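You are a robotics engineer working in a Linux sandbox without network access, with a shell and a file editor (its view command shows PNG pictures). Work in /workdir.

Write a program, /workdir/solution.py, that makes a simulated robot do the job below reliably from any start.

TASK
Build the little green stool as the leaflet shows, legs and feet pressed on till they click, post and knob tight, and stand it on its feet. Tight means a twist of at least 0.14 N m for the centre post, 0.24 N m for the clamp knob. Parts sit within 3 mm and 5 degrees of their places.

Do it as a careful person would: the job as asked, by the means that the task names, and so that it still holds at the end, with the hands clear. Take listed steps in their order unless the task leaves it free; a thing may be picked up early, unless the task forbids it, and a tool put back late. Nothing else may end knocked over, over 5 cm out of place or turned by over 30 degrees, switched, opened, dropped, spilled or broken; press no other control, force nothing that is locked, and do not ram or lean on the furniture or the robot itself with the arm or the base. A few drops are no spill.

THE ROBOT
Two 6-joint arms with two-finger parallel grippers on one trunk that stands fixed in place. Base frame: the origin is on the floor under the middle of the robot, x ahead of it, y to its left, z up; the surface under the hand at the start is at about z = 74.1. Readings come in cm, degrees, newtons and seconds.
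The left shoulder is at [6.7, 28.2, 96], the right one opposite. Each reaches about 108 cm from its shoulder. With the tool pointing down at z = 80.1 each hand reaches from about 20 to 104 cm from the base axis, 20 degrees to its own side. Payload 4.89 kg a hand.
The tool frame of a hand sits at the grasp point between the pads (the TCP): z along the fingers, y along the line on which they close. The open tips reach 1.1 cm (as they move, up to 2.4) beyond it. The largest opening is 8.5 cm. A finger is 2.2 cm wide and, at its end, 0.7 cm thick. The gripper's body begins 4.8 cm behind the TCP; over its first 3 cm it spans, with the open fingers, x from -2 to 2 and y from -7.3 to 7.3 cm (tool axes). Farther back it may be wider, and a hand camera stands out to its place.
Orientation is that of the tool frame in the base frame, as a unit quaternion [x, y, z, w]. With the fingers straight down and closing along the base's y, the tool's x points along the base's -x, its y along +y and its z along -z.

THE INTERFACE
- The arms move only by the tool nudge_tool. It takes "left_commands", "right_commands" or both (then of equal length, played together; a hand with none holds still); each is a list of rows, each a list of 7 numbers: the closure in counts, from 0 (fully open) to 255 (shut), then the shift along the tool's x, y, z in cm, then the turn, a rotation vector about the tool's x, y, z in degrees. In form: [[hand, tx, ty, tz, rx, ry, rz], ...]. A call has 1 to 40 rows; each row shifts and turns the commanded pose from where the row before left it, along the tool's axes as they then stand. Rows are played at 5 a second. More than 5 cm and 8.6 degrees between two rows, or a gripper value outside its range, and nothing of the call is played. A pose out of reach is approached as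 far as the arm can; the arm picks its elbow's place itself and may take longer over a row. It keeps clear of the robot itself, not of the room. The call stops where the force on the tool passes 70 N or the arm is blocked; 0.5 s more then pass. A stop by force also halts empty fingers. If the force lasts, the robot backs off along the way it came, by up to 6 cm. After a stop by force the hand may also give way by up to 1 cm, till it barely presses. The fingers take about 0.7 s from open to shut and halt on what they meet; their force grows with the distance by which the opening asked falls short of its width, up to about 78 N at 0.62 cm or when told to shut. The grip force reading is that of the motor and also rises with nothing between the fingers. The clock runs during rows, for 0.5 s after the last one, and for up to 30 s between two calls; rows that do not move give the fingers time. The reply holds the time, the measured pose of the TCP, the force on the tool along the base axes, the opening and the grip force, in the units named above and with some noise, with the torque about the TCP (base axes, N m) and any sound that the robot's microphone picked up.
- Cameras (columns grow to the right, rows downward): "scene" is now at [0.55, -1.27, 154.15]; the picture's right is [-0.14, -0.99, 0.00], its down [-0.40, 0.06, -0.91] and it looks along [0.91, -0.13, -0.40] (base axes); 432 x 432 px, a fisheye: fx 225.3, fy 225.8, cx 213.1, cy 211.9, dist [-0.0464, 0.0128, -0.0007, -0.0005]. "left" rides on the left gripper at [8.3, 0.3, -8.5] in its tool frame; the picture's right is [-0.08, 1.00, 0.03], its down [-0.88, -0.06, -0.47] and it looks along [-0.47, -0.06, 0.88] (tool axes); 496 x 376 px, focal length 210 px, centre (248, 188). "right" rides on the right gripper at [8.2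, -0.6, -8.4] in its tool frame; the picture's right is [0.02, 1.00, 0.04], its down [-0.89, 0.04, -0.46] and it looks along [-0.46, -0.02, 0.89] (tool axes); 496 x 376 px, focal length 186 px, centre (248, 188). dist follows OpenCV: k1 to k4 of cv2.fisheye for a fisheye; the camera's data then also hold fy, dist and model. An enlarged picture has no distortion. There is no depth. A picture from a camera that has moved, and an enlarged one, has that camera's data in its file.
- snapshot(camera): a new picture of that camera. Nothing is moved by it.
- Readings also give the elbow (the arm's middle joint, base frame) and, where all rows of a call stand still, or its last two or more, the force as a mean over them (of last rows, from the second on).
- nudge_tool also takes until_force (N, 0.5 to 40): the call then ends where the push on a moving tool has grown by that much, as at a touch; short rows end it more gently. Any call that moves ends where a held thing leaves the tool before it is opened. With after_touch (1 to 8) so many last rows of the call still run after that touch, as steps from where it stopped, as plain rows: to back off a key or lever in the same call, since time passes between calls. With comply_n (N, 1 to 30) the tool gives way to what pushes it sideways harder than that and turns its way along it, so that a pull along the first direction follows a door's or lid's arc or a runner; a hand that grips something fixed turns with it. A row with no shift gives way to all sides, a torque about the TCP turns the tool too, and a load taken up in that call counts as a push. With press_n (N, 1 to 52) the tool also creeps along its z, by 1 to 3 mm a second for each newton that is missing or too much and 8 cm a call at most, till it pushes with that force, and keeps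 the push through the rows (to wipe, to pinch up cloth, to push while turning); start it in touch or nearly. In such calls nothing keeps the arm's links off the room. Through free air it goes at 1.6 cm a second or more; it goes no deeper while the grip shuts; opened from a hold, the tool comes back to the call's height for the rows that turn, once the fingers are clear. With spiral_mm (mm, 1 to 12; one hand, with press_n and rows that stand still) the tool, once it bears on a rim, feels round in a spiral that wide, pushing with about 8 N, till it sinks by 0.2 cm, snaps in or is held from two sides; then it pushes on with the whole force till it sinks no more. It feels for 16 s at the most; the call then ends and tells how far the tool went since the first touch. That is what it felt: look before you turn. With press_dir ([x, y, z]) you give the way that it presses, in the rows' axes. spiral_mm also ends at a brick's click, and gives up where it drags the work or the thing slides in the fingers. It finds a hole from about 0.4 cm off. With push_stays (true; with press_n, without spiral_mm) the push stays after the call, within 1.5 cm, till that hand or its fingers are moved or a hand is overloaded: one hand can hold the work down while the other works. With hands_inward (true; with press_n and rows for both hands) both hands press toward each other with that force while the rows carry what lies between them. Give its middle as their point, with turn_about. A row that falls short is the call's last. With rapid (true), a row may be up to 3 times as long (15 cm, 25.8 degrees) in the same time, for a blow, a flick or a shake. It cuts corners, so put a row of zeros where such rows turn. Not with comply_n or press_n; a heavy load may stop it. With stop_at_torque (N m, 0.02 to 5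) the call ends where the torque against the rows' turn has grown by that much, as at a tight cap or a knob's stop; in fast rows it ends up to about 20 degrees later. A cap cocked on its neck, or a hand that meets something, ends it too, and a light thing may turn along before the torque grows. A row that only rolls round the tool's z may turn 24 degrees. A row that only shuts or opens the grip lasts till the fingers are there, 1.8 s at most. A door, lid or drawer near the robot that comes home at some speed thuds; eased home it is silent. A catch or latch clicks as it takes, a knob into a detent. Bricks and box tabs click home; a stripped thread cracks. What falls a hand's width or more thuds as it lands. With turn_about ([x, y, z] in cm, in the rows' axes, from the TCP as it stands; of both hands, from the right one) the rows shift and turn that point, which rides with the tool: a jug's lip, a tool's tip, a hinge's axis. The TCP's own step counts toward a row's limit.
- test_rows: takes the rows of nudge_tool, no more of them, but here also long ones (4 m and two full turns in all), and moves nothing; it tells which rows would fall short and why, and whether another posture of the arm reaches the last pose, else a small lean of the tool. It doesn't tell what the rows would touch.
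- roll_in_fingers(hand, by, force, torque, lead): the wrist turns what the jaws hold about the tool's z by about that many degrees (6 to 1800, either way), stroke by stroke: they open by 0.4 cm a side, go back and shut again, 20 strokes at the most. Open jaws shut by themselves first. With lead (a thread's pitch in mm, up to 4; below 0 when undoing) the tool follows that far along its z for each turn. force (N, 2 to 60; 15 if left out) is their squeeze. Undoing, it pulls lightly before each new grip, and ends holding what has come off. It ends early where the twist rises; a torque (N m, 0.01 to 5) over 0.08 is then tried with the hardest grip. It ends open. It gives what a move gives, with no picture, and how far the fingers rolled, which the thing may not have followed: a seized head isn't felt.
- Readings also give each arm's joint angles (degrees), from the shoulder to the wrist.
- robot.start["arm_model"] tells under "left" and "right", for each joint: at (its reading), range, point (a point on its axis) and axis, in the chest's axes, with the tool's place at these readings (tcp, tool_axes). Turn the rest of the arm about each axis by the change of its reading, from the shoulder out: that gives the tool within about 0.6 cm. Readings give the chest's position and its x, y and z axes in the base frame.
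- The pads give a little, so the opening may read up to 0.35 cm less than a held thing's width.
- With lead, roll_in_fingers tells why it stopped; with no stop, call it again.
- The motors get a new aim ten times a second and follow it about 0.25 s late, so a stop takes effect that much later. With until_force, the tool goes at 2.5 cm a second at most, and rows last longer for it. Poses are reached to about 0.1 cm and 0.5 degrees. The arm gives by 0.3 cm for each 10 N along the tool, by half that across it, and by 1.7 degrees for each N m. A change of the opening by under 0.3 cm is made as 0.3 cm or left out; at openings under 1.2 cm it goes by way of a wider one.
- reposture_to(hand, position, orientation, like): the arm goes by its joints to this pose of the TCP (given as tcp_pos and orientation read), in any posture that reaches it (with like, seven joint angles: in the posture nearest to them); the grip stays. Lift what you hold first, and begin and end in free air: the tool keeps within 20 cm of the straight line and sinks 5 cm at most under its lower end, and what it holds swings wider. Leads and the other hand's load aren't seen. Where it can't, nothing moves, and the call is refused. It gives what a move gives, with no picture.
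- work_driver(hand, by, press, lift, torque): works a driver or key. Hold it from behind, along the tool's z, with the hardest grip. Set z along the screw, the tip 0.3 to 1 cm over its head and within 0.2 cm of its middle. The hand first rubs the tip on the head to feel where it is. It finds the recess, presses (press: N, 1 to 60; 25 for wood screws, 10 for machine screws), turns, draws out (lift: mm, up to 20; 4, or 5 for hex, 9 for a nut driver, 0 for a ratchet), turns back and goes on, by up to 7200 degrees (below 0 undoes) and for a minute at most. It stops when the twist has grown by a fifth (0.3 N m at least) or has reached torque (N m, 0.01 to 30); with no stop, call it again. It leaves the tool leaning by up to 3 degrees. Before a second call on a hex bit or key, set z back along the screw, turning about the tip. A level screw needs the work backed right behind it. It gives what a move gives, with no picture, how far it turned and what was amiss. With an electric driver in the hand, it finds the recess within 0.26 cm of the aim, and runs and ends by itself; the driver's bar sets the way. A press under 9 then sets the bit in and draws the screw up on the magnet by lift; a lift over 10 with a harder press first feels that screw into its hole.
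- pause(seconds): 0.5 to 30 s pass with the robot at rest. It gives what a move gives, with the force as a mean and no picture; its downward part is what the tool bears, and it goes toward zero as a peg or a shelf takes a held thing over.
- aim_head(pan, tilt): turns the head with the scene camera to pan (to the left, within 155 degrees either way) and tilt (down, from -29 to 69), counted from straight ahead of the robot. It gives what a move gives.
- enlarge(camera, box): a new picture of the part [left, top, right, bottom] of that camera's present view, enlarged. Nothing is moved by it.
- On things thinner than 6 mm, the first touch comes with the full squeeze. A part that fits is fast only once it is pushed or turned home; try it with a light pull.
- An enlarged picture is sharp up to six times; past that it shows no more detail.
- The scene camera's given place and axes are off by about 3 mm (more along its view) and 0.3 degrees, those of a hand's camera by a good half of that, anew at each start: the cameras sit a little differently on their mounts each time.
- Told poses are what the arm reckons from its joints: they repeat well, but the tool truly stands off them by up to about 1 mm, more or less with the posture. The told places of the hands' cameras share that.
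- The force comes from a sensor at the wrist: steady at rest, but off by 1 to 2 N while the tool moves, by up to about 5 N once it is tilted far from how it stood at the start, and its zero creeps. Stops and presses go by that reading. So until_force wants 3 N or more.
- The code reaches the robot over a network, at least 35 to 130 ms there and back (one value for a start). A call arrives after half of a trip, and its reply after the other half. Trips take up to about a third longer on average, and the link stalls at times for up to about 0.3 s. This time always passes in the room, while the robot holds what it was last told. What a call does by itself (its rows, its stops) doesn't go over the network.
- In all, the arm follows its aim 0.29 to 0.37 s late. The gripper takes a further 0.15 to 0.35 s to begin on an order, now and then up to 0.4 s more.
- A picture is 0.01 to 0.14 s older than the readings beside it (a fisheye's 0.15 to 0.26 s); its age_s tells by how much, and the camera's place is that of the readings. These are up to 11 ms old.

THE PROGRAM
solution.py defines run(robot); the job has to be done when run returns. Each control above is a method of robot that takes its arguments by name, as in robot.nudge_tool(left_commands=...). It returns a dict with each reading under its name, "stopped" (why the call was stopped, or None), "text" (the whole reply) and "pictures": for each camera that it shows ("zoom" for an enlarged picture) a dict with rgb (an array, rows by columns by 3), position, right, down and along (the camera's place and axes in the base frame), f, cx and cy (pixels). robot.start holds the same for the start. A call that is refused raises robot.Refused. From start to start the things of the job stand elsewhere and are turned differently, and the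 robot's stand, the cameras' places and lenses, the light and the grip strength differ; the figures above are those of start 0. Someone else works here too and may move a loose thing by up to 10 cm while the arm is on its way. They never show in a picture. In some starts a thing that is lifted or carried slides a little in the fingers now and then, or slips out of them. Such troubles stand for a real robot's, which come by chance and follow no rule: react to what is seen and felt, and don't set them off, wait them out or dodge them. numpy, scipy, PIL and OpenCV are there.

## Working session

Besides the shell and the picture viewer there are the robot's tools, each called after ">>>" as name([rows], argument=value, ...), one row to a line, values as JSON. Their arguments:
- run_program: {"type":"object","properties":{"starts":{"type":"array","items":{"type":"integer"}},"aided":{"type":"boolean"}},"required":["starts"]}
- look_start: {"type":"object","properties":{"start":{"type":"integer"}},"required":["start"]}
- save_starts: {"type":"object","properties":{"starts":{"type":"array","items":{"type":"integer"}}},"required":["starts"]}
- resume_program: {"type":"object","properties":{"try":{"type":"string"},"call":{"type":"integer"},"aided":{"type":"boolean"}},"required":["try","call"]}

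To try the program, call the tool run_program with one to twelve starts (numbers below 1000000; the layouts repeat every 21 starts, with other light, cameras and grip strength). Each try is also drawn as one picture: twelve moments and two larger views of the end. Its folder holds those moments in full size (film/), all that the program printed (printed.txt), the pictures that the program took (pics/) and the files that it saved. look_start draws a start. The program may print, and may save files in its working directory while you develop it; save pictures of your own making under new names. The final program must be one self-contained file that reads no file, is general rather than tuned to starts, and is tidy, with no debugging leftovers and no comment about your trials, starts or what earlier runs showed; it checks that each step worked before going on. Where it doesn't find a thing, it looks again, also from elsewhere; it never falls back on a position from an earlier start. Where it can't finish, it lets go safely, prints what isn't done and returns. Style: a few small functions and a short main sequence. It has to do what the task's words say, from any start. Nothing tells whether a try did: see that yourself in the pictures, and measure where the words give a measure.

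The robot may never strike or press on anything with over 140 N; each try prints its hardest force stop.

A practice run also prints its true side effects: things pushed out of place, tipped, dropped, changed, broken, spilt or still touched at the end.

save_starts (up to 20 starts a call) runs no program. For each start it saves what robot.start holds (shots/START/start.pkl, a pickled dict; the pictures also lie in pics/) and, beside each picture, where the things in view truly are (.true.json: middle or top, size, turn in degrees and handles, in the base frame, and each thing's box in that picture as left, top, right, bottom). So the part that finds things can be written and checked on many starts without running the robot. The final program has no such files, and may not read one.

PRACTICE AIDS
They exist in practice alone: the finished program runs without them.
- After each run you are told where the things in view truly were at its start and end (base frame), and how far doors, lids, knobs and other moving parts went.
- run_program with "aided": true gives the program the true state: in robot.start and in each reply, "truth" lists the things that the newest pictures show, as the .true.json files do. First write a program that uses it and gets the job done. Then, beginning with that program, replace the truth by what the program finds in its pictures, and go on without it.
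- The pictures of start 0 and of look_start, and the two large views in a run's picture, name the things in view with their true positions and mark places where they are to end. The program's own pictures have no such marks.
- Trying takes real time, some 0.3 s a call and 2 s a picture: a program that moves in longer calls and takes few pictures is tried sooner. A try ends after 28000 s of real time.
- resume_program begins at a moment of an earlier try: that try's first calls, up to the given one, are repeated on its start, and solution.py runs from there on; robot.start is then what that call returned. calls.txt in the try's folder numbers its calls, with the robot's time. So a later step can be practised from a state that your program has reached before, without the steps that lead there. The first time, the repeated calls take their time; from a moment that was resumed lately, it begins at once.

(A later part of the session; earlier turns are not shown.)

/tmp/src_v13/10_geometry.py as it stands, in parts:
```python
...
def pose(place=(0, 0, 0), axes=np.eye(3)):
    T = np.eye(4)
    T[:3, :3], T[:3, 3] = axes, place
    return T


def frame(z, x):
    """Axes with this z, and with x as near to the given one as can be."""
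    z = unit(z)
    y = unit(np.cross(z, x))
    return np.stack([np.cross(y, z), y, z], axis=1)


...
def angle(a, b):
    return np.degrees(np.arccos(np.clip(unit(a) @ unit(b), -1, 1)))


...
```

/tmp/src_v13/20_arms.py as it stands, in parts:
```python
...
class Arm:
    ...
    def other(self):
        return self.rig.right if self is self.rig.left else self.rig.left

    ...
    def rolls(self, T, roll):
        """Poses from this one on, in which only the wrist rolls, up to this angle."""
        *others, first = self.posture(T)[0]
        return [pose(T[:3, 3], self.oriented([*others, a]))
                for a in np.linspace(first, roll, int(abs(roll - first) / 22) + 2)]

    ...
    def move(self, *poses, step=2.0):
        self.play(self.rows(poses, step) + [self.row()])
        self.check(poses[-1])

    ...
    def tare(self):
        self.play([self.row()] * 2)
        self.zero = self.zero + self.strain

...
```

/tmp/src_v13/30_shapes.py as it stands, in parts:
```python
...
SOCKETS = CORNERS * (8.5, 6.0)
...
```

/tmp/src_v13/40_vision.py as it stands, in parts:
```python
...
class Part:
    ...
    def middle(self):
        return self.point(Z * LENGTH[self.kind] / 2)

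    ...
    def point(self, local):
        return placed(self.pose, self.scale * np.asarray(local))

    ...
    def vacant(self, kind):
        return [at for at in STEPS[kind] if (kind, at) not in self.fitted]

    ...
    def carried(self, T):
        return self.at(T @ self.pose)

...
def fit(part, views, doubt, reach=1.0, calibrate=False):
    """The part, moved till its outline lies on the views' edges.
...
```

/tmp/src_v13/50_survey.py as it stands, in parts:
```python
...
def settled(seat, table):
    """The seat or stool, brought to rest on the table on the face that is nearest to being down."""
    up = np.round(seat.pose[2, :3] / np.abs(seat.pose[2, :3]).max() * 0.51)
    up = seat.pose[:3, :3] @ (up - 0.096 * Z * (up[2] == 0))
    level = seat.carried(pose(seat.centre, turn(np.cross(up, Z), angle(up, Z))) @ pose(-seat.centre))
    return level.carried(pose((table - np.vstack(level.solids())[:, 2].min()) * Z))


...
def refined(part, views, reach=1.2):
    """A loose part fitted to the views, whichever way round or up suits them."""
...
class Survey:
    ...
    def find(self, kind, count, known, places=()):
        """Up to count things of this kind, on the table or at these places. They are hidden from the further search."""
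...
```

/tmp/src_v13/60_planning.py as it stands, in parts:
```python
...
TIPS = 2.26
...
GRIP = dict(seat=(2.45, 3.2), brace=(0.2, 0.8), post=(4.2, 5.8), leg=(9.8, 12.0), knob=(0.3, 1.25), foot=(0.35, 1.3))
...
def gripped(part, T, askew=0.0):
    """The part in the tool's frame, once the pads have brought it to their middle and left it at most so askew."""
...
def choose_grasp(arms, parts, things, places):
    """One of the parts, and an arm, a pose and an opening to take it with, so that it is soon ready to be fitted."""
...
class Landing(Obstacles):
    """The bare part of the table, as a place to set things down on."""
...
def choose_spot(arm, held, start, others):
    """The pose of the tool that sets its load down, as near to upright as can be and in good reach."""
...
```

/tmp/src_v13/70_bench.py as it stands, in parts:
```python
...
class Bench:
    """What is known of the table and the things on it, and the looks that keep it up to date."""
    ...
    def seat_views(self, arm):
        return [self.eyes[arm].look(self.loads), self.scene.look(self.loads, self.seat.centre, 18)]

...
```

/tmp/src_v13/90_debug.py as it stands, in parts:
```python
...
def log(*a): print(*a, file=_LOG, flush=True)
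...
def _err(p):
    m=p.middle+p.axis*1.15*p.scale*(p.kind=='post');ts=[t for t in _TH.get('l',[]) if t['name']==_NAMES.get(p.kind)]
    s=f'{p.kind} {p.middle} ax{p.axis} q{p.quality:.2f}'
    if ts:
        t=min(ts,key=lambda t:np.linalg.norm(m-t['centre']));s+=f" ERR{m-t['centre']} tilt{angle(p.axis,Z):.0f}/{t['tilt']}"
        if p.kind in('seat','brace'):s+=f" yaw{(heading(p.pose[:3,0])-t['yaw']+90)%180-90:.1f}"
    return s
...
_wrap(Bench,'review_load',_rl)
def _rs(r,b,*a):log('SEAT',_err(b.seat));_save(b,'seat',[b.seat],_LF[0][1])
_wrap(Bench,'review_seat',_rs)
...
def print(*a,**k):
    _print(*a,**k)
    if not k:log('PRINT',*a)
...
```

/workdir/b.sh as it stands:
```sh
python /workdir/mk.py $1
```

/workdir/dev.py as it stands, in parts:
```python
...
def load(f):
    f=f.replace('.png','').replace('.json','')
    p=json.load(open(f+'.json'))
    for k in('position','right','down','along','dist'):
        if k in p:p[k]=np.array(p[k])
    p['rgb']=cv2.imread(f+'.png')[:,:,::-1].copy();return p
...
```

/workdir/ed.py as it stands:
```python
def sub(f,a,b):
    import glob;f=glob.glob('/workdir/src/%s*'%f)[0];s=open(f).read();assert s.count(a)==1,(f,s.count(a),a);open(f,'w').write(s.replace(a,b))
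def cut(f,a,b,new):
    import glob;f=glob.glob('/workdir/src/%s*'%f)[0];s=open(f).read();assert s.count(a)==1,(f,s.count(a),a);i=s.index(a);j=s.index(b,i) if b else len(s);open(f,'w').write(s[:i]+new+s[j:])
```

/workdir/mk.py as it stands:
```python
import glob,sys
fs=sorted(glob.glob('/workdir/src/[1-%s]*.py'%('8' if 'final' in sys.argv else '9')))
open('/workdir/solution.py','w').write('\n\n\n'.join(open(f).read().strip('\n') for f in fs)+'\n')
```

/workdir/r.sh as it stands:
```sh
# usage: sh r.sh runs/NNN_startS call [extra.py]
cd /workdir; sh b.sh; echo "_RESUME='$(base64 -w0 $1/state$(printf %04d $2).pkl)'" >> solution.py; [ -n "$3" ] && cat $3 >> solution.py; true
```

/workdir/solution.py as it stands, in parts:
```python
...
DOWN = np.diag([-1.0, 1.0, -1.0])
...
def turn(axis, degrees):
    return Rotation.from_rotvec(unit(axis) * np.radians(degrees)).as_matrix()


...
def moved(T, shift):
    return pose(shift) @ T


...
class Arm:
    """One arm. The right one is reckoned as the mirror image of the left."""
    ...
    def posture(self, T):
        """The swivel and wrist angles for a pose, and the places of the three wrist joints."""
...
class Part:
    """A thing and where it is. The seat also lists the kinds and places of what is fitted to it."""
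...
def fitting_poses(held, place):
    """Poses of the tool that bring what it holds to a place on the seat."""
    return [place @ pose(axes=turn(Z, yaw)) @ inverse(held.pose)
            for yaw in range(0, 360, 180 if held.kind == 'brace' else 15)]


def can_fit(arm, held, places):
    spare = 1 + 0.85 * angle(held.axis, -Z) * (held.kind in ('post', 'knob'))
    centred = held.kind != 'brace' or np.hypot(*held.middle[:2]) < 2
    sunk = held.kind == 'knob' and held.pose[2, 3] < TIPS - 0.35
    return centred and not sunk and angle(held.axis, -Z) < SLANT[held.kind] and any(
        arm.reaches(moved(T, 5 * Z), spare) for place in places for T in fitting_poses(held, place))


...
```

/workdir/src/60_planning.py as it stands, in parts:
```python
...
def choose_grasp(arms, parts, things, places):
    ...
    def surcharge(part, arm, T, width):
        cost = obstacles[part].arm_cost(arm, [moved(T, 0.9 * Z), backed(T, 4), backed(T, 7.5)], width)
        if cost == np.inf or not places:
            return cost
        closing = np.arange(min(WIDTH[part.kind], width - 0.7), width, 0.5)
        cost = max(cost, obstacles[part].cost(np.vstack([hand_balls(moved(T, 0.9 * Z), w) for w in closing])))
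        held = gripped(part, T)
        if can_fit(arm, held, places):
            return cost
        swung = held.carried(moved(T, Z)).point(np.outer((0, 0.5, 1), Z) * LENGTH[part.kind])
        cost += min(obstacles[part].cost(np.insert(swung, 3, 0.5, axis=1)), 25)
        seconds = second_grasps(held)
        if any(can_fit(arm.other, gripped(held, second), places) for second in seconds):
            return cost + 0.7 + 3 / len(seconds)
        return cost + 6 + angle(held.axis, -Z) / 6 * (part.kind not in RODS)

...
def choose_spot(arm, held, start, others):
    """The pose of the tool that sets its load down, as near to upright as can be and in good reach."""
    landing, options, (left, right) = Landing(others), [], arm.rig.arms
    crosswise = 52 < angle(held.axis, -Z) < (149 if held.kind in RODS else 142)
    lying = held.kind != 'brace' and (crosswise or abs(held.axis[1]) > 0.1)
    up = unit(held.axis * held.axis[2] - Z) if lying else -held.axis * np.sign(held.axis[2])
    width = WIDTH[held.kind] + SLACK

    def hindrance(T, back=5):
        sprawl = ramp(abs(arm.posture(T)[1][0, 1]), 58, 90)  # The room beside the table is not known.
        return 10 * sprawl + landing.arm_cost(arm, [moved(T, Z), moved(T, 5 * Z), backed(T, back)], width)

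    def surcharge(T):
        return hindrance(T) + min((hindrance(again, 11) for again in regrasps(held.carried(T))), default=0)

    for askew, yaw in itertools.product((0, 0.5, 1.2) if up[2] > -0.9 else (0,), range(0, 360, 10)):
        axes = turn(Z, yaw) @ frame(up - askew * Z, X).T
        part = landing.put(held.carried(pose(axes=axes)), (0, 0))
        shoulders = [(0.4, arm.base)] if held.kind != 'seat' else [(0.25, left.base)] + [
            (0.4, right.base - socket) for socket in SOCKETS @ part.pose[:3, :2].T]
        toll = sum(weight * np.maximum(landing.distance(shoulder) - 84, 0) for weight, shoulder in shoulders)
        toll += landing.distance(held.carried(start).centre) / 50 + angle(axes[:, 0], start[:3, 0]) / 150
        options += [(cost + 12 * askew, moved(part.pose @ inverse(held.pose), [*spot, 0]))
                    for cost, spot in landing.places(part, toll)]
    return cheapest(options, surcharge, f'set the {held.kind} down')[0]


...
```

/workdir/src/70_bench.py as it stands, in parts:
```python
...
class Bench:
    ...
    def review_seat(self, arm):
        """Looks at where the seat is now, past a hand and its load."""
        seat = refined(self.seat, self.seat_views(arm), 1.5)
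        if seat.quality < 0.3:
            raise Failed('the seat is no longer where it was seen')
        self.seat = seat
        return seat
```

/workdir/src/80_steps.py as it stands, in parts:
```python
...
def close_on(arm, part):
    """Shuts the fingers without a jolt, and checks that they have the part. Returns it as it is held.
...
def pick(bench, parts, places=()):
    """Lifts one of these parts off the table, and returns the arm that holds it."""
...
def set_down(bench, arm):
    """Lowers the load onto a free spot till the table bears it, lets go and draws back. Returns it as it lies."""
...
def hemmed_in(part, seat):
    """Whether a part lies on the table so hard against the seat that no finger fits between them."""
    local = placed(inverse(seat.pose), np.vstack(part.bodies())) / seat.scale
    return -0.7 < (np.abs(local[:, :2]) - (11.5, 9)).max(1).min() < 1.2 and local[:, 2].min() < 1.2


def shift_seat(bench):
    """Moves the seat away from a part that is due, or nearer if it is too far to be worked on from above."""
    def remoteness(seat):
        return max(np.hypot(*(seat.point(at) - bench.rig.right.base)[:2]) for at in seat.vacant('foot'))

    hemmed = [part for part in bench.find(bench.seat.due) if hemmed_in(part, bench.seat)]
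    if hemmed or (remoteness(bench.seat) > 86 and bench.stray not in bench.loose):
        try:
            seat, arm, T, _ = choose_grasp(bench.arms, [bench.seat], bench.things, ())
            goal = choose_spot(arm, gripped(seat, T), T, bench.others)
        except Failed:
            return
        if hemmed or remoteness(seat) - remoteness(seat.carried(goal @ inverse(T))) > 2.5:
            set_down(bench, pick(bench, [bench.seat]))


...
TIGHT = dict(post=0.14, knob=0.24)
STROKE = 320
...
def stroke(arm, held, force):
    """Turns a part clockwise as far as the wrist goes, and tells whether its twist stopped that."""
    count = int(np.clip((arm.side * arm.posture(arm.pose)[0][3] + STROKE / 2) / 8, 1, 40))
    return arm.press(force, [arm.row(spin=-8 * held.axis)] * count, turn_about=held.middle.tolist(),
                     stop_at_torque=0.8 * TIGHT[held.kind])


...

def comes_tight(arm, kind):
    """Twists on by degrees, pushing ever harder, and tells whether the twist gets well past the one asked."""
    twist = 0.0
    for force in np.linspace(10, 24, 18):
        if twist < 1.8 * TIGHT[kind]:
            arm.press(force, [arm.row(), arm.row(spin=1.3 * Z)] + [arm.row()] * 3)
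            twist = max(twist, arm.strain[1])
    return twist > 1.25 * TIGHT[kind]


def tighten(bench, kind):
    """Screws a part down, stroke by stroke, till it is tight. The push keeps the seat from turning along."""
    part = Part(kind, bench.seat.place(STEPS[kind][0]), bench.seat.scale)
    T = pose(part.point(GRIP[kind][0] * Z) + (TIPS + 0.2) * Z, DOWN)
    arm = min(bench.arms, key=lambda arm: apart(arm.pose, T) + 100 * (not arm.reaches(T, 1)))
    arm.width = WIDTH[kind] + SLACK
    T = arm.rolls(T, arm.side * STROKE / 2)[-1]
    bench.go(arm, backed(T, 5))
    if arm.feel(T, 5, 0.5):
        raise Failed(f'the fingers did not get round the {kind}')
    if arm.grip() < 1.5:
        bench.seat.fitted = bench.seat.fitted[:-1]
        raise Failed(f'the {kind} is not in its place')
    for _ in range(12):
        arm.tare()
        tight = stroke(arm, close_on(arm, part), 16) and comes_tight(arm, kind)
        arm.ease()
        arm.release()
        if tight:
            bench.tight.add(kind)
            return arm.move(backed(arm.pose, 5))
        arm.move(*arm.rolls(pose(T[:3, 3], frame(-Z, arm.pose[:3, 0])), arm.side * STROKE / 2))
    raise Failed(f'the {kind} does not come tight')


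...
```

```bash
cd /workdir && sed -n '1,73p' src/10_geometry.py | grep -A4 'def unit\|def turn\|def angle\|def frame'; python - <<'E'
from ed import *
sub('70','''        """Looks at where the seat is now, past a hand and its load."""
        seat = refined(self.seat, self.seat_views(arm), 1.5)
''','''        """Looks at where the seat is now, past a hand and its load. It may have got onto an insert's edge."""
        views = self.seat_views(arm)
        seat = refined(settled(self.seat, self.table), views, 1.5)
        propped = fit(seat, views, (0.5, 0.5, 0.5, 2, 2, 2), 0.8)
        if propped.quality > seat.quality + 0.11 and angle(propped.axis, seat.axis) > 1:
            seat = propped
''')
sub('80','''    """Moves the seat away from a part that is due, or nearer if it is too far to be worked on from above."""
''','''    """Moves the seat off an edge, away from a part that is due, or nearer if it can't be worked on from above."""
''')
sub('80','''    hemmed = [part for part in bench.find(bench.seat.due) if hemmed_in(part, bench.seat)]
    if hemmed or (''','''    cramped = any(hemmed_in(part, bench.seat) for part in bench.find(bench.seat.due)) or angle(bench.seat.axis, Z) > 1
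    if cramped or (''')
sub('80','''        if hemmed or remoteness''','''        if cramped or remoteness''')
sub('80','''def comes_tight(arm, kind):
    """Twists on by degrees, pushing ever harder, and tells whether the twist gets well past the one asked."""
''','''def tightness(arm, kind):
    """Twists on by degrees, pushing ever harder, and returns the twist reached as a multiple of the one asked."""
''')
sub('80','''    return twist > 1.25 * TIGHT[kind]
''','''    return twist / TIGHT[kind]
''')
sub('80','''    for _ in range(12):
        arm.tare()
        tight = stroke(arm, close_on(arm, part), 16) and comes_tight(arm, kind)
''','''    level, needed = T[:3, 3], 1.6
    for _ in range(12):
        arm.tare()
        stalled = stroke(arm, close_on(arm, part), 16)
        tight = stalled and tightness(arm, kind) > needed
''')
sub('80','''        arm.move(*arm.rolls(pose(T[:3, 3], frame(-Z, arm.pose[:3, 0])), arm.side * STROKE / 2))
''','''        if stalled:  # The fingertips may be rubbing on the brace.
            level, needed = T[:3, 3] + 0.35 * Z, 1.25
        arm.move(*arm.rolls(pose(level, frame(-Z, arm.pose[:3, 0])), arm.side * STROKE / 2))
''')
E
cat runs/059_start145/printed.txt; ls runs/059_start145/pics/*.png | wc -l;  ls runs/059_start145/pics/*.png | tail -3; python - <<'E'
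L=[l.split() for l in open('/workdir/runs/059_start145/calls.txt')]
s='';t=0
for n,tt,_,name in L:
    tt=float(tt)
    if 330<int(n)<560:s+= (f' [{n}]' if int(n)%10==0 else '')+(f' {tt-t:.1f}' if name=='nudge_tool' else ' '+name[0].upper())
    t=tt
print(len(L),s)
E
```

```text
def unit(v):
    return np.asarray(v, float) / (np.linalg.norm(v, axis=-1, keepdims=True) + 1e-12)


def turn(axis, degrees):
    return Rotation.from_rotvec(unit(axis) * np.radians(degrees)).as_matrix()


def pose(place=(0, 0, 0), axes=np.eye(3)):
--
def frame(z, x):
    """Axes with this z, and with x as near to the given one as can be."""
    z = unit(z)
    y = unit(np.cross(z, x))
    return np.stack([np.cross(y, z), y, z], axis=1)
--
def angle(a, b):
    return np.degrees(np.arccos(np.clip(unit(a) @ unit(b), -1, 1)))


def apart(A, B):
Mishap: the seat is no longer where it was seen.
Mishap: no good hold on the knob was found.
Mishap: the left hand missed the knob.
Mishap: no good hold on the knob was found.
Mishap: no good hold on the knob was found.
Mishap: no good hold on the knob was found.
Mishap: no good hold on the knob was found.
Mishap: no good hold on the knob was found.
Mishap: no good hold on the knob was found.
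Mishap: no good hold on the knob was found.
Not done: fit a knob, tighten the knob, fit a foot, fit a foot, fit a foot, fit a foot, stand the stool on its feet.
357
runs/059_start145/pics/991_zoom.png
runs/059_start145/pics/992_zoom.png
runs/059_start145/pics/998_zoom.png
1348  3.9 E 2.2 E 3.0 1.4 3.0 1.4 1.7 [340] 1.4 1.8 E E 3.7 3.8 1.4 1.6 5.3 E [350] 1.9 E 2.6 1.4 2.8 1.4 1.7 1.6 1.8 E [360] E 1.4 4.0 1.4 1.6 3.3 E 1.8 E 3.2 [370] 1.4 2.8 1.4 1.7 1.4 1.8 E E 1.4 4.0 [380] 1.4 1.6 3.4 E 1.8 E 3.4 1.4 2.8 1.4 [390] 1.7 1.6 1.8 E E 1.4 4.1 1.4 1.6 3.3 [400] E 1.9 E 3.4 1.4 2.8 1.4 1.7 1.6 1.8 [410] E E 1.4 4.0 1.4 1.6 3.4 E 1.8 E [420] 2.6 1.4 2.8 1.4 1.7 1.4 1.8 E E 1.4 [430] 4.0 1.4 1.6 3.3 E 1.9 E 3.5 1.3 2.9 [440] 1.4 1.6 1.7 1.8 4.1 E E 3.4 S S [450] E E 3.6 3.5 3.7 1.4 1.7 5.5 E 1.8 [460] E 3.4 1.4 2.8 1.4 1.7 1.4 1.8 E E [470] 1.4 3.9 1.4 1.6 3.3 E 1.8 E 3.3 1.4 [480] 2.7 1.5 1.6 1.4 1.8 E E 1.4 3.9 1.4 [490] 1.6 3.4 E 1.8 E 2.6 1.4 2.8 1.4 1.7 [500] 1.4 1.8 E E 1.4 4.1 1.4 1.6 3.3 E [510] 1.8 E 2.6 1.4 2.8 1.4 1.7 1.4 1.9 E [520] E 1.3 3.9 1.4 1.6 3.4 E 1.9 E 3.5 [530] 1.4 2.8 1.4 1.7 1.4 1.8 E E 1.5 4.1 [540] 1.4 1.6 3.6 E 1.8 E 2.8 1.4 2.8 1.4 [550] 1.7 1.5 1.4 1.8 3.8 E E 3.7 S S
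```

View /workdir/runs/059_start145/film.png

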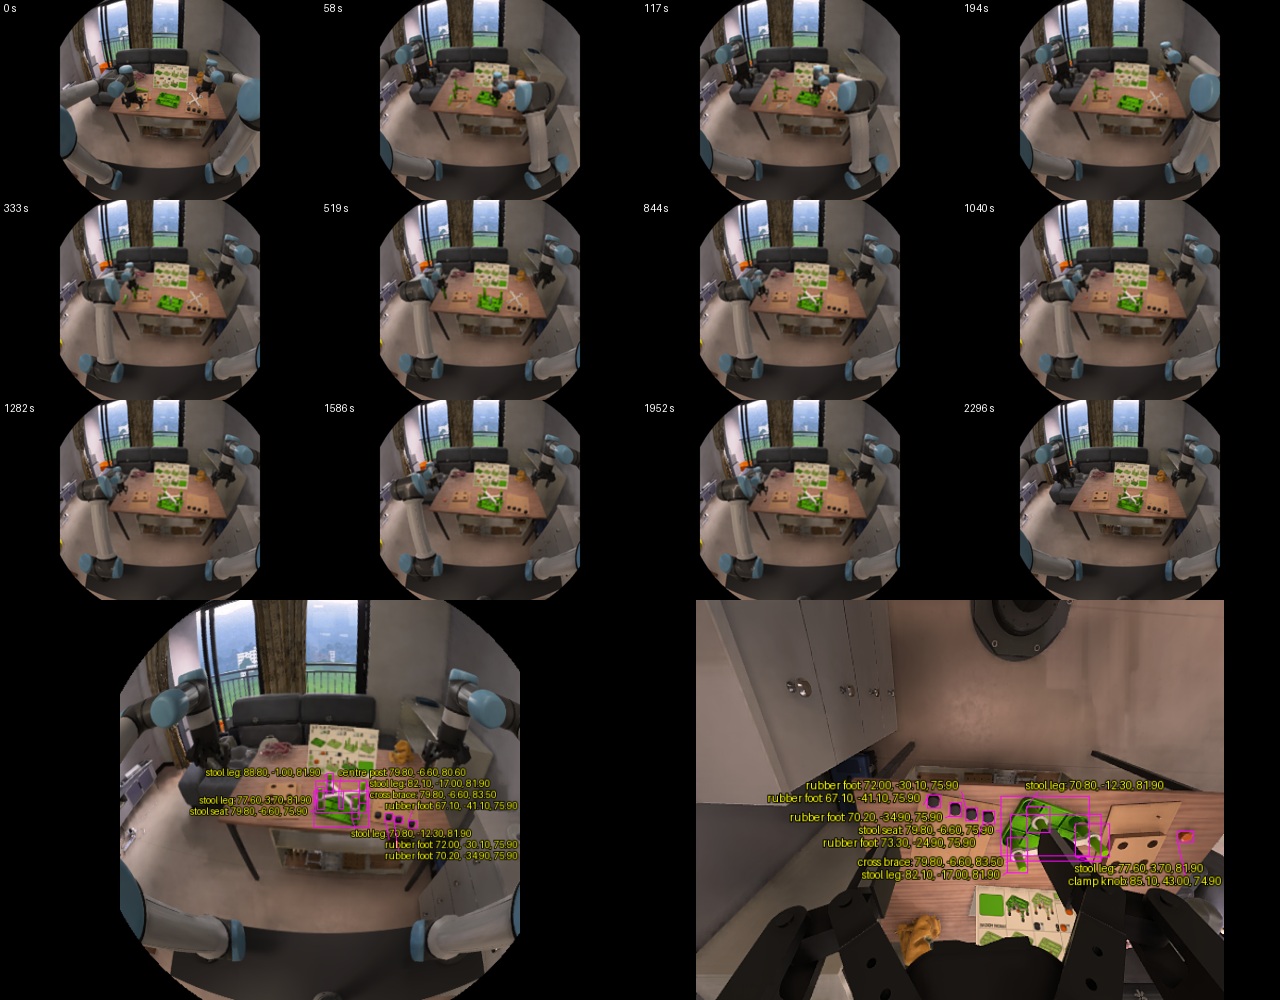

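```bash
cd /workdir && sh b.sh final && python - <<'E'
from solution import *
L=Arm(None,'left',1)
for tilt in (0,0.3,0.6,1,2):
    held=Part('knob',pose([0,0,2.56],turn(Y,tilt)@DOWN),0.98)
    place=pose([79.8,-6.6,74.1+9.7])
    print(tilt,can_fit(L,held,[place]),min(np.linalg.norm(L.posture(moved(T,5*Z))[1][0]-L.base) for T in fitting_poses(held,place)))
E
cat runs/059_start143/printed.txt; python - <<'E'
L=[l.split() for l in open('/workdir/runs/059_start143/calls.txt')]
s='';t=0
for n,tt,_,name in L:
    tt=float(tt)
    if 120<int(n)<560:s+= (f' [{n}]' if int(n)%10==0 else '')+(f' {tt-t:.1f}' if name=='nudge_tool' else ' '+name[0].upper())
    t=tt
print(len(L),s)
E
ls runs/059_start143/pics/*.png | tail -40 | awk -F/ '{printf "%s ",$4}'
```

```text
0 False 79.77824879109005
0.3 False 79.62831881603645
0.6 False 79.47847614075093
1 False 79.27882962214488
2 False 78.78049977824992
Mishap: the leg slipped out of the left hand.
Mishap: the leg is no longer where it was seen.
Mishap: the leg is no longer where it was seen.
Mishap: the leg is no longer where it was seen.
Mishap: the leg is no longer where it was seen.
Mishap: the leg is no longer where it was seen.
Mishap: the leg is no longer where it was seen.
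Mishap: the leg is no longer where it was seen.
Mishap: the leg is no longer where it was seen.
Not done: fit a leg, fit a brace, fit a knob, tighten the knob, fit a foot, fit a foot, fit a foot, fit a foot, stand the stool on its feet.
551  1.5 1.4 4.1 1.2 1.3 1.7 1.5 8.1 1.8 [130] 1.7 1.7 1.8 1.7 1.8 1.8 1.5 1.4 1.5 5.6 [140] 3.8 E 1.7 E 2.1 1.4 2.7 1.4 1.6 1.5 [150] 1.8 E E 3.3 3.4 E E E 1.4 2.9 [160] 1.2 1.6 1.6 1.3 1.5 E E 4.2 4.2 E [170] E S E 1.2 1.2 4.2 2.3 1.6 1.7 1.6 [180] 3.8 E 1.9 E 1.9 1.3 2.8 1.3 1.7 1.5 [190] 1.7 E E 4.3 3.3 E E E 1.4 3.1 [200] 1.4 1.6 1.6 1.3 1.8 E E 4.0 4.6 E [210] E S E 1.2 1.1 4.2 2.3 1.5 1.8 1.6 [220] 6.2 E 1.6 E 1.7 1.4 2.9 1.5 1.6 1.4 [230] 1.7 E E 7.9 3.6 E E E 1.4 3.1 [240] 1.6 1.6 1.6 1.3 1.8 E E 4.2 5.2 E [250] E S E 1.2 1.1 1.8 4.2 2.4 2.3 1.6 [260] 1.5 1.5 4.2 3.9 E 1.7 E 1.5 1.4 2.7 [270] 1.6 1.6 1.5 1.8 1.4 1.5 4.2 E E 3.4 [280] S S 6.4 3.9 E 2.8 E 4.0 3.6 E [290] 2.8 E 2.7 E 3.6 E 7.7 E 1.7 E [300] 1.4 1.7 3.2 E E 3.6 S S 6.2 3.8 [310] E 2.7 E 4.0 3.5 E 2.8 E 2.8 E [320] 3.6 E E E 3.6 S S 7.3 2.8 E [330] 1.6 E 1.3 1.8 4.2 E E 3.4 S S [340] 5.9 4.0 E 2.7 E 4.0 3.6 E 2.8 E [350] 2.7 E 3.6 E 7.8 E 1.8 E 1.5 1.5 [360] 3.2 E E 3.6 S S 6.3 3.8 E 2.8 [370] E 3.9 3.6 E 2.9 E 2.7 E 3.6 E [380] E E 3.5 S S 6.5 E E 3.4 S [390] S 7.3 3.3 E 1.8 E 1.6 1.5 3.2 E [400] E 3.6 S S 6.2 3.7 E 2.8 E 4.0 [410] 3.6 E 2.9 E 2.8 E 3.6 E E E [420] 3.6 S S 6.4 E E 3.4 S S 7.2 [430] 3.4 E 1.7 E 1.4 1.7 3.2 E E 3.6 [440] S S 6.3 3.8 E 2.8 E 3.9 3.6 E [450] 1.3 2.8 E 2.7 E 3.6 E E E 3.7 [460] S S 6.4 E E 3.4 S S 6.6 3.4 [470] E 1.7 E 1.4 1.7 3.2 E E 3.6 S [480] S 6.5 3.7 E 2.7 E 4.0 3.5 E 2.8 [490] E 2.8 E 3.6 E E E 3.6 S S [500] 6.7 E E 3.4 S S 7.6 3.4 E 1.8 [510] E 1.4 1.7 3.2 E E 3.6 S S 6.9 [520] 3.8 E 2.7 E 4.0 3.6 E 2.8 E 2.7 [530] E 3.6 E E E 3.6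 S S 7.2 E [540] E 3.3 S S 7.6 3.3 E 1.6 E 1.5 [550] 1.7 3.2
526_zoom.png 527_zoom.png 530_left.png 531_right.png 534_zoom.png 536_zoom.png 539_zoom.png 541_zoom.png 543_zoom.png 545_zoom.png 546_zoom.png 547_zoom.png 549_left.png 550_right.png 552_zoom.png 553_zoom.png 556_left.png 557_right.png 560_zoom.png 562_zoom.png 566_zoom.png 567_zoom.png 569_left.png 570_right.png 573_zoom.png 575_zoom.png 578_zoom.png 580_zoom.png 583_zoom.png 585_zoom.png 586_zoom.png 587_zoom.png 589_left.png 590_right.png 592_zoom.png 593_zoom.png 595_left.png 596_right.png 599_zoom.png 601_zoom.png 
```

View /workdir/runs/059_start143/film.png

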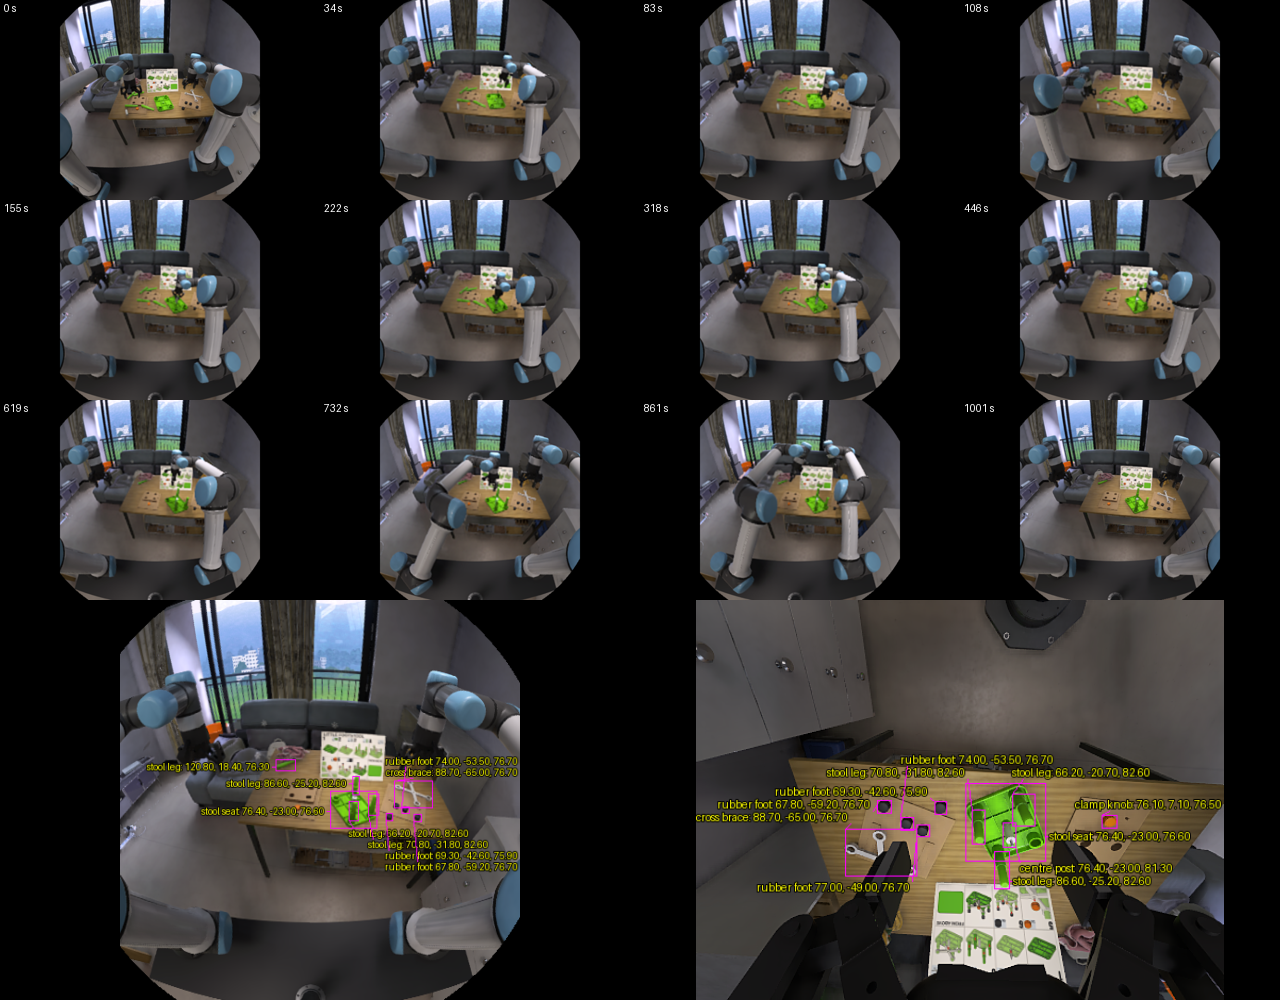

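```bash
cd /workdir && cat > solution.py <<'E'
from scipy.spatial.transform import Rotation
def show(robot,s):
    print(s['t'],*[s['left_'+k] for k in('tcp_pos','contact_force','opening','gripper_force')],s.get('stopped'),[l for l in s['text'].split('\n') if l.startswith('heard')])
    r=robot.snapshot(camera='left')
    th=r['truth'];th=th['things'] if isinstance(th,dict) else th
    print('    ',*[(t['name'][-5:],t['centre'],t.get('tilt'),t.get('yaw')) for t in th if t['name'] in('stool leg',) and t['centre'][0]>92])
def run(robot):
    R=Rotation.from_quat(robot.start['left_orientation']).as_matrix();print(R.round(2))
    show(robot,robot.start)
    for i in range(6):
        show(robot,robot.nudge_tool(left_commands=[[255,*(0.8*R[2]).tolist(),0,0,0]]))
E
```

```text
(no output)
```

>>> resume_program(try="059_start143", call=272, aided=true)

```text
start 143: the program ran to its end; ended at 482 s after 13 calls; force stops 0; side effects: none; picture: runs/065_start143/film.png
truly, at the start (base frame, cm): stool seat middle [81.4, -22.6, 76.6], turned 6.0 degrees; cross brace middle [88.7, -65.0, 76.7], turned -155.0 degrees; centre post middle [72.4, 18.6, 76.9], turned 103.0 degrees; stool leg middle [80.4, 13.5, 77.1], turned -9.0 degrees; stool leg middle [75.3, -4.2, 76.9], turned -57.0 degrees; stool leg middle [100.6, 15.0, 76.3], turned -124.0 degrees; stool leg middle [103.0, 5.0, 76.3], turned 21.0 degrees; clamp knob middle [76.1, 7.1, 76.5], turned -60.0 degrees; rubber foot middle [69.3, -42.6, 75.9], turned -106.0 degrees; rubber foot middle [67.8, -59.2, 76.7], turned -88.0 degrees; rubber foot middle [77.0, -49.0, 76.7], turned 171.0 degrees; rubber foot middle [74.0, -53.5, 76.7], turned 127.0 degrees; stool brace insert middle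 [81.3, -56.8, 75.4], turned -117.0 degrees; stool leg insert middle [83.5, 6.1, 76.3], turned -101.0 degrees
truly, at the end (base frame, cm): stool seat middle [76.4, -23.0, 76.6], turned 23.0 degrees; cross brace middle [88.7, -65.0, 76.7], turned -155.0 degrees; centre post middle [76.4, -23.0, 81.3], turned 86.0 degrees; stool leg middle [86.6, -25.2, 82.6], turned 146.0 degrees; stool leg middle [66.2, -20.7, 82.6], turned 145.0 degrees; stool leg middle [70.8, -31.8, 82.6], turned -21.0 degrees; stool leg middle [107.6, 8.9, 76.3], turned -143.0 degrees; clamp knob middle [76.1, 7.1, 76.5], turned -60.0 degrees; rubber foot middle [69.3, -42.6, 75.9], turned -106.0 degrees; rubber foot middle [67.8, -59.2, 76.7], turned -88.0 degrees; rubber foot middle [77.0, -49.0, 76.7], turned 171.0 degrees; rubber foot middle [74.0, -53.5, 76.7], turned 127.0 degrees; stool leg insert middle [83.5, 6.1, 76.3], turned -101.0 degrees; pink cover middle [136.9, 15.4, 76.7], its own corners [[130.5, 27.0, 78.5], [133.9, 10.2, 75.1], [139.8, 0.7, 75.1], [148.1, 27.9, 75.1]], 30% lying open; stool leaflet middle [113.5, -27.7, 88.0], turned -94.0 degrees
[[-0.56  0.74  0.36]
 [ 0.63  0.67 -0.4 ]
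 [-0.54 -0.   -0.84]]
475.9 [101.44, 8.54, 77.51] [-2.4, 0.0, -1.2] 3.04 76.7 None []
     ('l leg', [104.1, 5.6, 76.3], 90, 42.0)
477.0 [101.42, 8.55, 78.25] [-2.1, -0.1, -1.9] 3.04 76.4 None []
     ('l leg', [104.1, 5.6, 77.1], 90, 42.0)
478.0 [101.41, 8.52, 79.09] [-2.4, 0.1, -1.8] 3.04 76.9 None []
     ('l leg', [104.1, 5.6, 77.9], 90, 42.0)
479.0 [101.42, 8.55, 79.93] [-2.4, -0.6, -2.1] 3.04 76.6 None []
     ('l leg', [104.1, 5.6, 78.7], 90, 42.0)
480.0 [101.44, 8.52, 80.71] [-2.0, -0.4, -1.3] 3.01 0.6 None []
     ('l leg', [104.2, 6.2, 76.6], 91, 39.0)
480.7 [101.42, 8.54, 80.9] [-1.6, 0.1, -1.7] 0.0 58.2 stopped in row 1 (left hand): the held thing left the tool; the commanded pose is now the measured one []
     ('l leg', [106.9, 8.3, 76.3], 90, -143.0)
481.7 [101.45, 8.55, 81.72] [-2.6, -0.4, -2.2] 0.0 58.5 None []
     ('l leg', [107.6, 8.9, 76.3], 90, -143.0)
```

```bash
cd /workdir && python - <<'E'
from ed import *
sub('60','''    """The pose of the tool that sets its load down, as near to upright as can be and in good reach."""
    landing, options, (left, right) = Landing(others), [], arm.rig.arms
''','''    """The pose of the tool that sets its load down, as near to upright as can be and in good reach.

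    What belongs too far off for this arm is left where the other one gets at it.
    """
    landing, options, (left, right) = Landing(others), [], arm.rig.arms
    relay = all(np.hypot(*(seat.point(at) - arm.base)[:2]) > 85
                for seat in others if seat.kind == 'seat' for at in seat.vacant(held.kind))
''')
sub('60','''        shoulders = [(0.4, arm.base)] if held.kind != 'seat' else [(0.25, left.base)] + [
            (0.4, right.base - socket) for socket in SOCKETS @ part.pose[:3, :2].T]
''','''        shoulders = [(0.4, arm.base), (0.4 * relay, arm.other.base)]
        if held.kind == 'seat':
            shoulders = [(0.25, left.base)] + [(0.4, right.base - socket) for socket in SOCKETS @ part.pose[:3, :2].T]
''')
E
sh b.sh final; cat > t33.py <<'E'
# relay check: can a cap / standing rod held by one arm always get fitted?
import glob,pickle,sys,types
from solution import *
np.set_printoptions(precision=1,suppress=True)
rig=types.SimpleNamespace(state={})
L,R=Arm(rig,'left',1),Arm(rig,'right',-1);rig.left,rig.right,rig.arms=L,R,(L,R)
for a in rig.arms:
    rig.state[a.name+'_tcp_pos']=a.rest[:3,3];rig.state[a.name+'_orientation']=[0,1,0,0]
kinds=sys.argv[2].split(',')
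for d in sorted(glob.glob(sys.argv[1])):
    for f in sorted(glob.glob(d+'/state*.pkl')):
        s=pickle.load(open(f,'rb'))
        if not s['calibrated']:continue
        seat=Part(*s['seat']);kind=seat.due
        if kind not in kinds or len(seat.vacant(kind))>1:continue
        things=[Part(*p) for p in s['fixed']]+[Part(*p) for p in s['loose'] if p[0]!=kind]+[seat]
        places=[seat.place(at) for at in seat.vacant(kind)]
        for arm in rig.arms:
            held=Part(kind,pose([0,0,GRIP[kind][0]+TIPS],DOWN),seat.scale);T=pose([85,30*arm.side,90],DOWN);o=''
            for i in range(5):
                if can_fit(arm,held,places):break
                try:
                    part=held.carried(choose_spot(arm,held,T,things))
                    _,arm,T,w=choose_grasp(rig.arms,[part],things+[part],places)
                except Failed as e:o+=str(e)+' BAD';break
                held=gripped(part,T);o+=f' {part.middle[:2]}{arm.name[0]}{angle(held.axis,-Z):.0f}'
            else:o+=' BAD'
            if o:print(d[5:],kind,seat.middle[:2],o,flush=True)
E
(python t33.py 'runs/05[56]_*' knob,post,brace > /tmp/a.txt &  python t33.py 'runs/05[78]_*' knob,post,leg,foot > /tmp/b.txt; wait); cat /tmp/a.txt /tmp/b.txt | wc -l;  cat /tmp/a.txt /tmp/b.txt | awk 'length>62' | cut -c1-150 | head -50
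```

```text
96
055_start91 post [ 89.9 -11.7]  [78. -0.]l0 [78. -0.]r0 [78. -0.]l0 [78. -0.]r0 [78. -0.]l0 BAD
055_start91 post [ 89.9 -11.7]  [78. -0.]l0 [78. -0.]r0 [78. -0.]l0 [78. -0.]r0 [78. -0.]l0 BAD
055_start96 post [87.5 -3.8]  [72. 10.]l0 [72. 10.]l0 [72.  9.]l0 [72.  9.]l0 [72.  9.]l0 BAD
055_start96 post [87.5 -3.8]  [ 69. -12.]r0 [ 69. -12.]r0 [ 69. -12.]r0 [ 69. -12.]r0 [ 69. -12.]r0 BAD
055_start97 post [87.5 -1.5]  [70.  8.]l0 [70.  8.]l0 [70.  8.]l0 [70.  8.]l0 [70.  8.]l0 BAD
055_start97 post [87.5 -1.5]  [72. -9.]r0 [72. -9.]r0 [72. -9.]r0 [72. -9.]r0 [72. -9.]r0 BAD
056_start101 brace [ 75.1 -24.2]  [77. 27.]l0 [77. 27.]l0 [77. 27.]l0 [77. 27.]l0 [77. 27.]l0 BAD
056_start108 post [ 89.7 -10.5]  [76. -0.]r0 [76. -0.]l0 [76. -0.]l0 [76. -0.]l0 [76. -0.]l0 BAD
056_start108 post [ 89.7 -10.5]  [74. -1.]r0 [74. -1.]r0 [74. -1.]r0 [74. -1.]r0 [74. -1.]r0 BAD
056_start109 post [87.9 -1.7]  [71.  8.]l0 [71.  8.]l0 [71.  8.]l0 [71.  8.]l0 [71.  8.]l0 BAD
056_start109 post [87.9 -1.7]  [73. -8.]r0 [73. -8.]r0 [73. -8.]r0 [73. -8.]r0 [73. -8.]r0 BAD
056_start112 post [ 89.9 -11.6]  [78. -0.]l0 [78. -0.]r0 [78. -0.]l0 [78. -0.]r0 [78. -0.]l0 BAD
056_start112 post [ 89.9 -11.6]  [78. -0.]l0 [78. -0.]r0 [78. -0.]l0 [78. -0.]r0 [78. -0.]l0 BAD
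057_start117 post [87.6 -3.9]  [72. 10.]l0 [72. 10.]l0 [72.  9.]l0 [72.  9.]l0 [72.  9.]l0 BAD
057_start117 post [87.6 -3.9]  [ 69. -13.]r0 [ 69. -13.]r0 [ 69. -13.]r0 [ 69. -13.]r0 [ 69. -13.]r0 BAD
057_start118 post [87.6 -1.7]  [70.  8.]l0 [70.  8.]l0 [70.  8.]l0 [70.  8.]l0 [70.  8.]l0 BAD
057_start118 post [87.6 -1.7]  [72. -8.]r0 [72. -8.]r0 [72. -8.]r0 [72. -8.]r0 [72. -8.]r0 BAD
057_start124 post [87.7 -5.3]  [74.  7.]l0 [74.  7.]l0 [74.  7.]l0 [74.  7.]l0 [74.  7.]l0 BAD
057_start124 post [87.7 -5.3]  [74.  6.]l0 [74.  6.]l0 [74.  6.]l0 [74.  6.]l0 [74.  6.]l0 BAD
057_start124 post [87.7 -5.3]  [74.  7.]l0 [74.  7.]l0 [74.  7.]l0 [74.  7.]l0 [74.  7.]l0 BAD
057_start124 post [87.7 -5.3]  [74.  6.]l0 [74.  6.]l0 [74.  6.]l0 [74.  6.]l0 [74.  6.]l0 BAD
058_start130 post [88.  -1.7]  [71.  8.]l0 [71.  8.]l0 [71.  8.]l0 [71.  8.]l0 [71.  8.]l0 BAD
058_start130 post [88.  -1.7]  [73. -8.]r0 [73. -8.]r0 [73. -8.]r0 [73. -8.]r0 [73. -8.]r0 BAD
058_start130 post [88.  -1.7]  [71.  8.]l0 [71.  8.]l0 [71.  8.]l0 [71.  8.]l0 [71.  8.]l0 BAD
058_start130 post [88.  -1.7]  [73. -8.]r0 [73. -8.]r0 [73. -8.]r0 [73. -8.]r0 [73. -8.]r0 BAD
058_start130 post [87.7 -2. ]  [71.  8.]l0 [71.  8.]l0 [71.  8.]l0 [71.  8.]l0 [71.  8.]l0 BAD
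058_start130 post [87.7 -2. ]  [ 72. -10.]r0 [ 72. -10.]r0 [ 72. -10.]r0 [ 72. -10.]r0 [ 72. -10.]r0 BAD
058_start133 post [ 89.9 -11.6]  [78. -0.]l0 [78. -0.]r0 [78. -0.]l0 [78. -0.]r0 [78. -0.]l0 BAD
058_start133 post [ 89.9 -11.6]  [78. -0.]l0 [78. -0.]r0 [78. -0.]l0 [78. -0.]r0 [78. -0.]l0 BAD
```

```bash
cd /workdir && grep -n 'relay' src/60_planning.py | head; grep -n 'def can_fit' -A3 src/60_planning.py; grep -n 'set_down(bench, arm)\]' src/80_steps.py; grep -c BAD /tmp/a.txt /tmp/b.txt; grep -h 'knob\|leg\|foot' /tmp/a.txt /tmp/b.txt | head -30
```

```text
223:    relay = all(np.hypot(*(seat.point(at) - arm.base)[:2]) > 85
240:        shoulders = [(0.4, arm.base), (0.4 * relay, arm.other.base)]
123:def can_fit(arm, held, places):
124-    spare = 1 + 0.85 * angle(held.axis, -Z) * (held.kind in ('post', 'knob'))
125-    centred = held.kind != 'brace' or np.hypot(*held.middle[:2]) < 2
126-    sunk = held.kind == 'knob' and held.pose[2, 3] < TIPS - 0.35
152:            arm = pick(bench, [set_down(bench, arm)], places)
/tmp/a.txt:13
/tmp/b.txt:16
055_start91 knob [ 77.2 -14.8]  [79.  2.]r0
055_start93 knob [ 75.2 -20.2]  [64. -9.]r0
055_start94 knob [ 72.1 -16.3]  [63.  1.]r0
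055_start99 knob [ 72.9 -16.8]  [72. -3.]r0
056_start101 knob [ 75.2 -24.1]  [72. -9.]r0
056_start112 knob [ 76.6 -11. ]  [65.  3.]r0
057_start114 knob [ 67.5 -21.6]  [61. -8.]r0
057_start114 foot [ 67.6 -21.9]  [64. -8.]r0
057_start114 foot [ 67.6 -21.9]  [64. -8.]r0
057_start114 foot [ 67.6 -21.8]  [64. -8.]r0
057_start115 leg [ 71.9 -15.9]  [63.  8.]r0
057_start117 foot [76.  -3.6]  [69. 13.]l0
057_start120 knob [ 74.5 -18.8]  [76. -4.]r0
057_start122 leg [ 76.5 -22.5]  [68. -9.]r0
057_start122 knob [ 76.6 -22.5]  [68. -9.]r0
057_start123 leg [76.3 -8. ]  [68. 10.]l9
057_start123 leg [76.3 -8. ]  [68.  9.]l9
057_start123 foot [76.9 -6.5]  [68. 10.]l9
057_start123 foot [76.9 -6.5]  [ 65. -20.]r9
057_start124 foot [77.3 -4.1]  [ 67. -19.]r9
057_start124 foot [77.3 -4.1]  [ 67. -19.]r9
058_start129 knob [ 76.  -13.1]  [78.  1.]r0
058_start131 foot [74.   0.9]  [ 64. -14.]l0
058_start133 knob [ 77.6 -13.2]  [79.  3.]r0
058_start133 foot [ 77.5 -12.6]  [79.  3.]r0
058_start135 leg [ 77.3 -20.7]  [70. -8.]r0
058_start135 knob [ 77.5 -20.2]  [69. -8.]r0
058_start135 foot [ 77.8 -20.2]  [73. -7.]r0
058_start136 leg [ 72.4 -15.9]  [63.  6.]r0
058_start136 knob [ 72.1 -16.2]  [63.  2.]r0
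```

```bash
cd /workdir && python - <<'E'
from ed import *
sub('60','''def can_fit(arm, held, places):
    spare = 1 + 0.85 * angle''','''def can_fit(arm, held, places, spare=1.0):
    spare += 0.85 * angle''')
sub('60','''        if can_fit(arm, held, places):
            return cost
''','''        if can_fit(arm, held, places):
            return cost + 3 * (not can_fit(arm, held, places, 2.0))
''')
sub('80','''            arm = pick(bench, [set_down(bench, arm)], places)
''','''            part = set_down(bench, arm)
            shift_seat(bench)
            arm = pick(bench, [part], places)
''')
E
sh b.sh final; python chk.py | head -1; awk 'length>120' src/[1-8]*.py; python - <<'E'
from ed import *
s=open('/workdir/src/90_debug.py').read()
s=s.replace("""def _rs(r,b,*a):log('SEAT',_err(b.seat));""","""def _rs(r,b,*a):log('SEAT',_err(b.seat),'free q%.2f tilt%.1f'%(_LF[0][0].quality,angle(_LF[0][0].axis,Z)));""")
open('/workdir/src/90_debug.py','w').write(s)
E
cat > x_noshift.py <<'E'

shift_seat=lambda b:None
_rs_=Bench.review_seat
def _flat(b,arm):
    b.seat=refined(settled(b.seat,b.table),b.seat_views(arm),1.5);return b.seat
Bench.review_seat=_flat
_rem2=remaining
def remaining(b):return [s for s in _rem2(b) if 'knob' in s[0]]
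E
ls runs/064_start148/state*; grep -n '== mount\|== tigh' -A1 runs/064_start148/log.txt | cut -c1-40 | head -24
```

```text
unused globals {'run'}
runs/064_start148/state0004.pkl
runs/064_start148/state0045.pkl
runs/064_start148/state0086.pkl
runs/064_start148/state0127.pkl
runs/064_start148/state0168.pkl
runs/064_start148/state0193.pkl
runs/064_start148/state0224.pkl
runs/064_start148/state0279.pkl
runs/064_start148/state0312.pkl
runs/064_start148/state0347.pkl
runs/064_start148/state0388.pkl
runs/064_start148/state0429.pkl
runs/064_start148/state0444.pkl
runs/064_start148/state0467.pkl
runs/064_start148/state0468.pkl
5:== mount leg real 282
6-== pick real 282
--
60:== mount leg real 359
61-== pick real 359
--
115:== mount leg real 435
116-== pick real 435
--
170:== mount leg real 511
171-== pick real 511
--
225:== mount brace real 589
226-== pick real 590
--
261:== mount knob real 642
262-== pick real 642
--
304:== tighten knob real 725
305-  #225 t607  R19 [75.27, -11.65, 91.
--
360:== mount foot real 1032
361-== pick real 1032
--
```

```bash
cd /workdir && wc -l runs/064_start148/calls.txt; grep -n ' 60[0-9]\.' runs/064_start148/calls.txt; sh r.sh runs/064_start148 224 x_noshift.py
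```

```text
612 runs/064_start148/calls.txt
367:367 600.7 s nudge_tool
368:368 602.1 s nudge_tool
369:369 606.6 s nudge_tool
370:370 609.3 s nudge_tool
```

>>> resume_program(try="064_start148", call=368, aided=true)

```text
start 148: the program ran to its end; ended at 784 s after 89 calls; force stops 0; side effects: none; picture: runs/066_start148/film.png
truly, at the start (base frame, cm): stool seat middle [82.2, -6.9, 76.0], turned -79.0 degrees; cross brace middle [92.9, -42.0, 75.9], turned 1.0 degrees; centre post middle [81.4, 5.9, 75.5], turned 101.0 degrees; stool leg middle [71.1, 25.8, 76.5], turned -47.0 degrees; stool leg middle [71.1, 18.6, 76.5], turned -34.0 degrees; stool leg middle [91.0, 39.1, 75.7], turned 57.0 degrees; stool leg middle [99.0, 30.7, 75.7], turned -103.0 degrees; clamp knob middle [73.6, -46.5, 75.9], turned -45.0 degrees; rubber foot middle [75.5, 15.7, 76.1], turned 19.0 degrees; rubber foot middle [70.0, -35.3, 76.0], turned 121.0 degrees; rubber foot middle [95.7, -25.0, 75.3], turned -21.0 degrees; rubber foot middle [65.4, -46.3, 75.9], turned 44.0 degrees; stool leg insert middle [81.0, 21.1, 75.7], turned -77.0 degrees; stool brace insert middle [79.6, -37.1, 74.8], turned -86.0 degrees
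truly, at the end (base frame, cm): stool seat middle [75.4, -11.9, 76.4], turned -99.0 degrees; cross brace middle [75.3, -11.7, 83.8], turned 81.0 degrees; centre post middle [75.4, -11.8, 81.0], turned -25.0 degrees; stool leg middle [82.6, -4.4, 82.0], turned 168.0 degrees; stool leg middle [79.8, -21.0, 82.5], turned 2.0 degrees; stool leg middle [68.1, -19.1, 82.5], turned 60.0 degrees; stool leg middle [70.9, -2.5, 82.0], turned 174.0 degrees; clamp knob middle [75.4, -11.7, 85.3], turned -38.0 degrees; rubber foot middle [75.5, 15.7, 76.1], turned 19.0 degrees; rubber foot middle [70.0, -35.3, 76.0], turned 121.0 degrees; rubber foot middle [95.7, -25.0, 75.3], turned -21.0 degrees; rubber foot middle [65.4, -46.3, 75.9], turned 43.0 degrees
The stool is built and stands on its feet.
```

```bash
cd /workdir && cat > st8.py <<'E'
# twist sequences in tighten
import re,glob,sys
for f in sorted(glob.glob(sys.argv[1]+'/log.txt')):
    s=open(f).read()
    for kind in sys.argv[2].split(','):
        for m in re.finditer(r'== tighten %s(.*?)(?=== |\Z)'%kind,s,re.S):
            o=''
            for l in m.group(1).split('\n'):
                if 'stop_at_torque' in l:o+='S' + ('!' if 'stopped' in l else '')
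                elif 'press_n' in l:o+=' %d'%round(100*float(re.search(r'Mz(\S+)',l).group(1)))
            print(f[14:17],kind,o)
E
python st8.py 'runs/066*' knob; sh r.sh runs/060_start148 144
```

```text
148 knob S! 4 6 6 7 6 7 6 7 6 7 6 4 4 3 6 7 11 8SSSSS! 13 16 18 16 27 24 32 30 30 36 39 39 45
```

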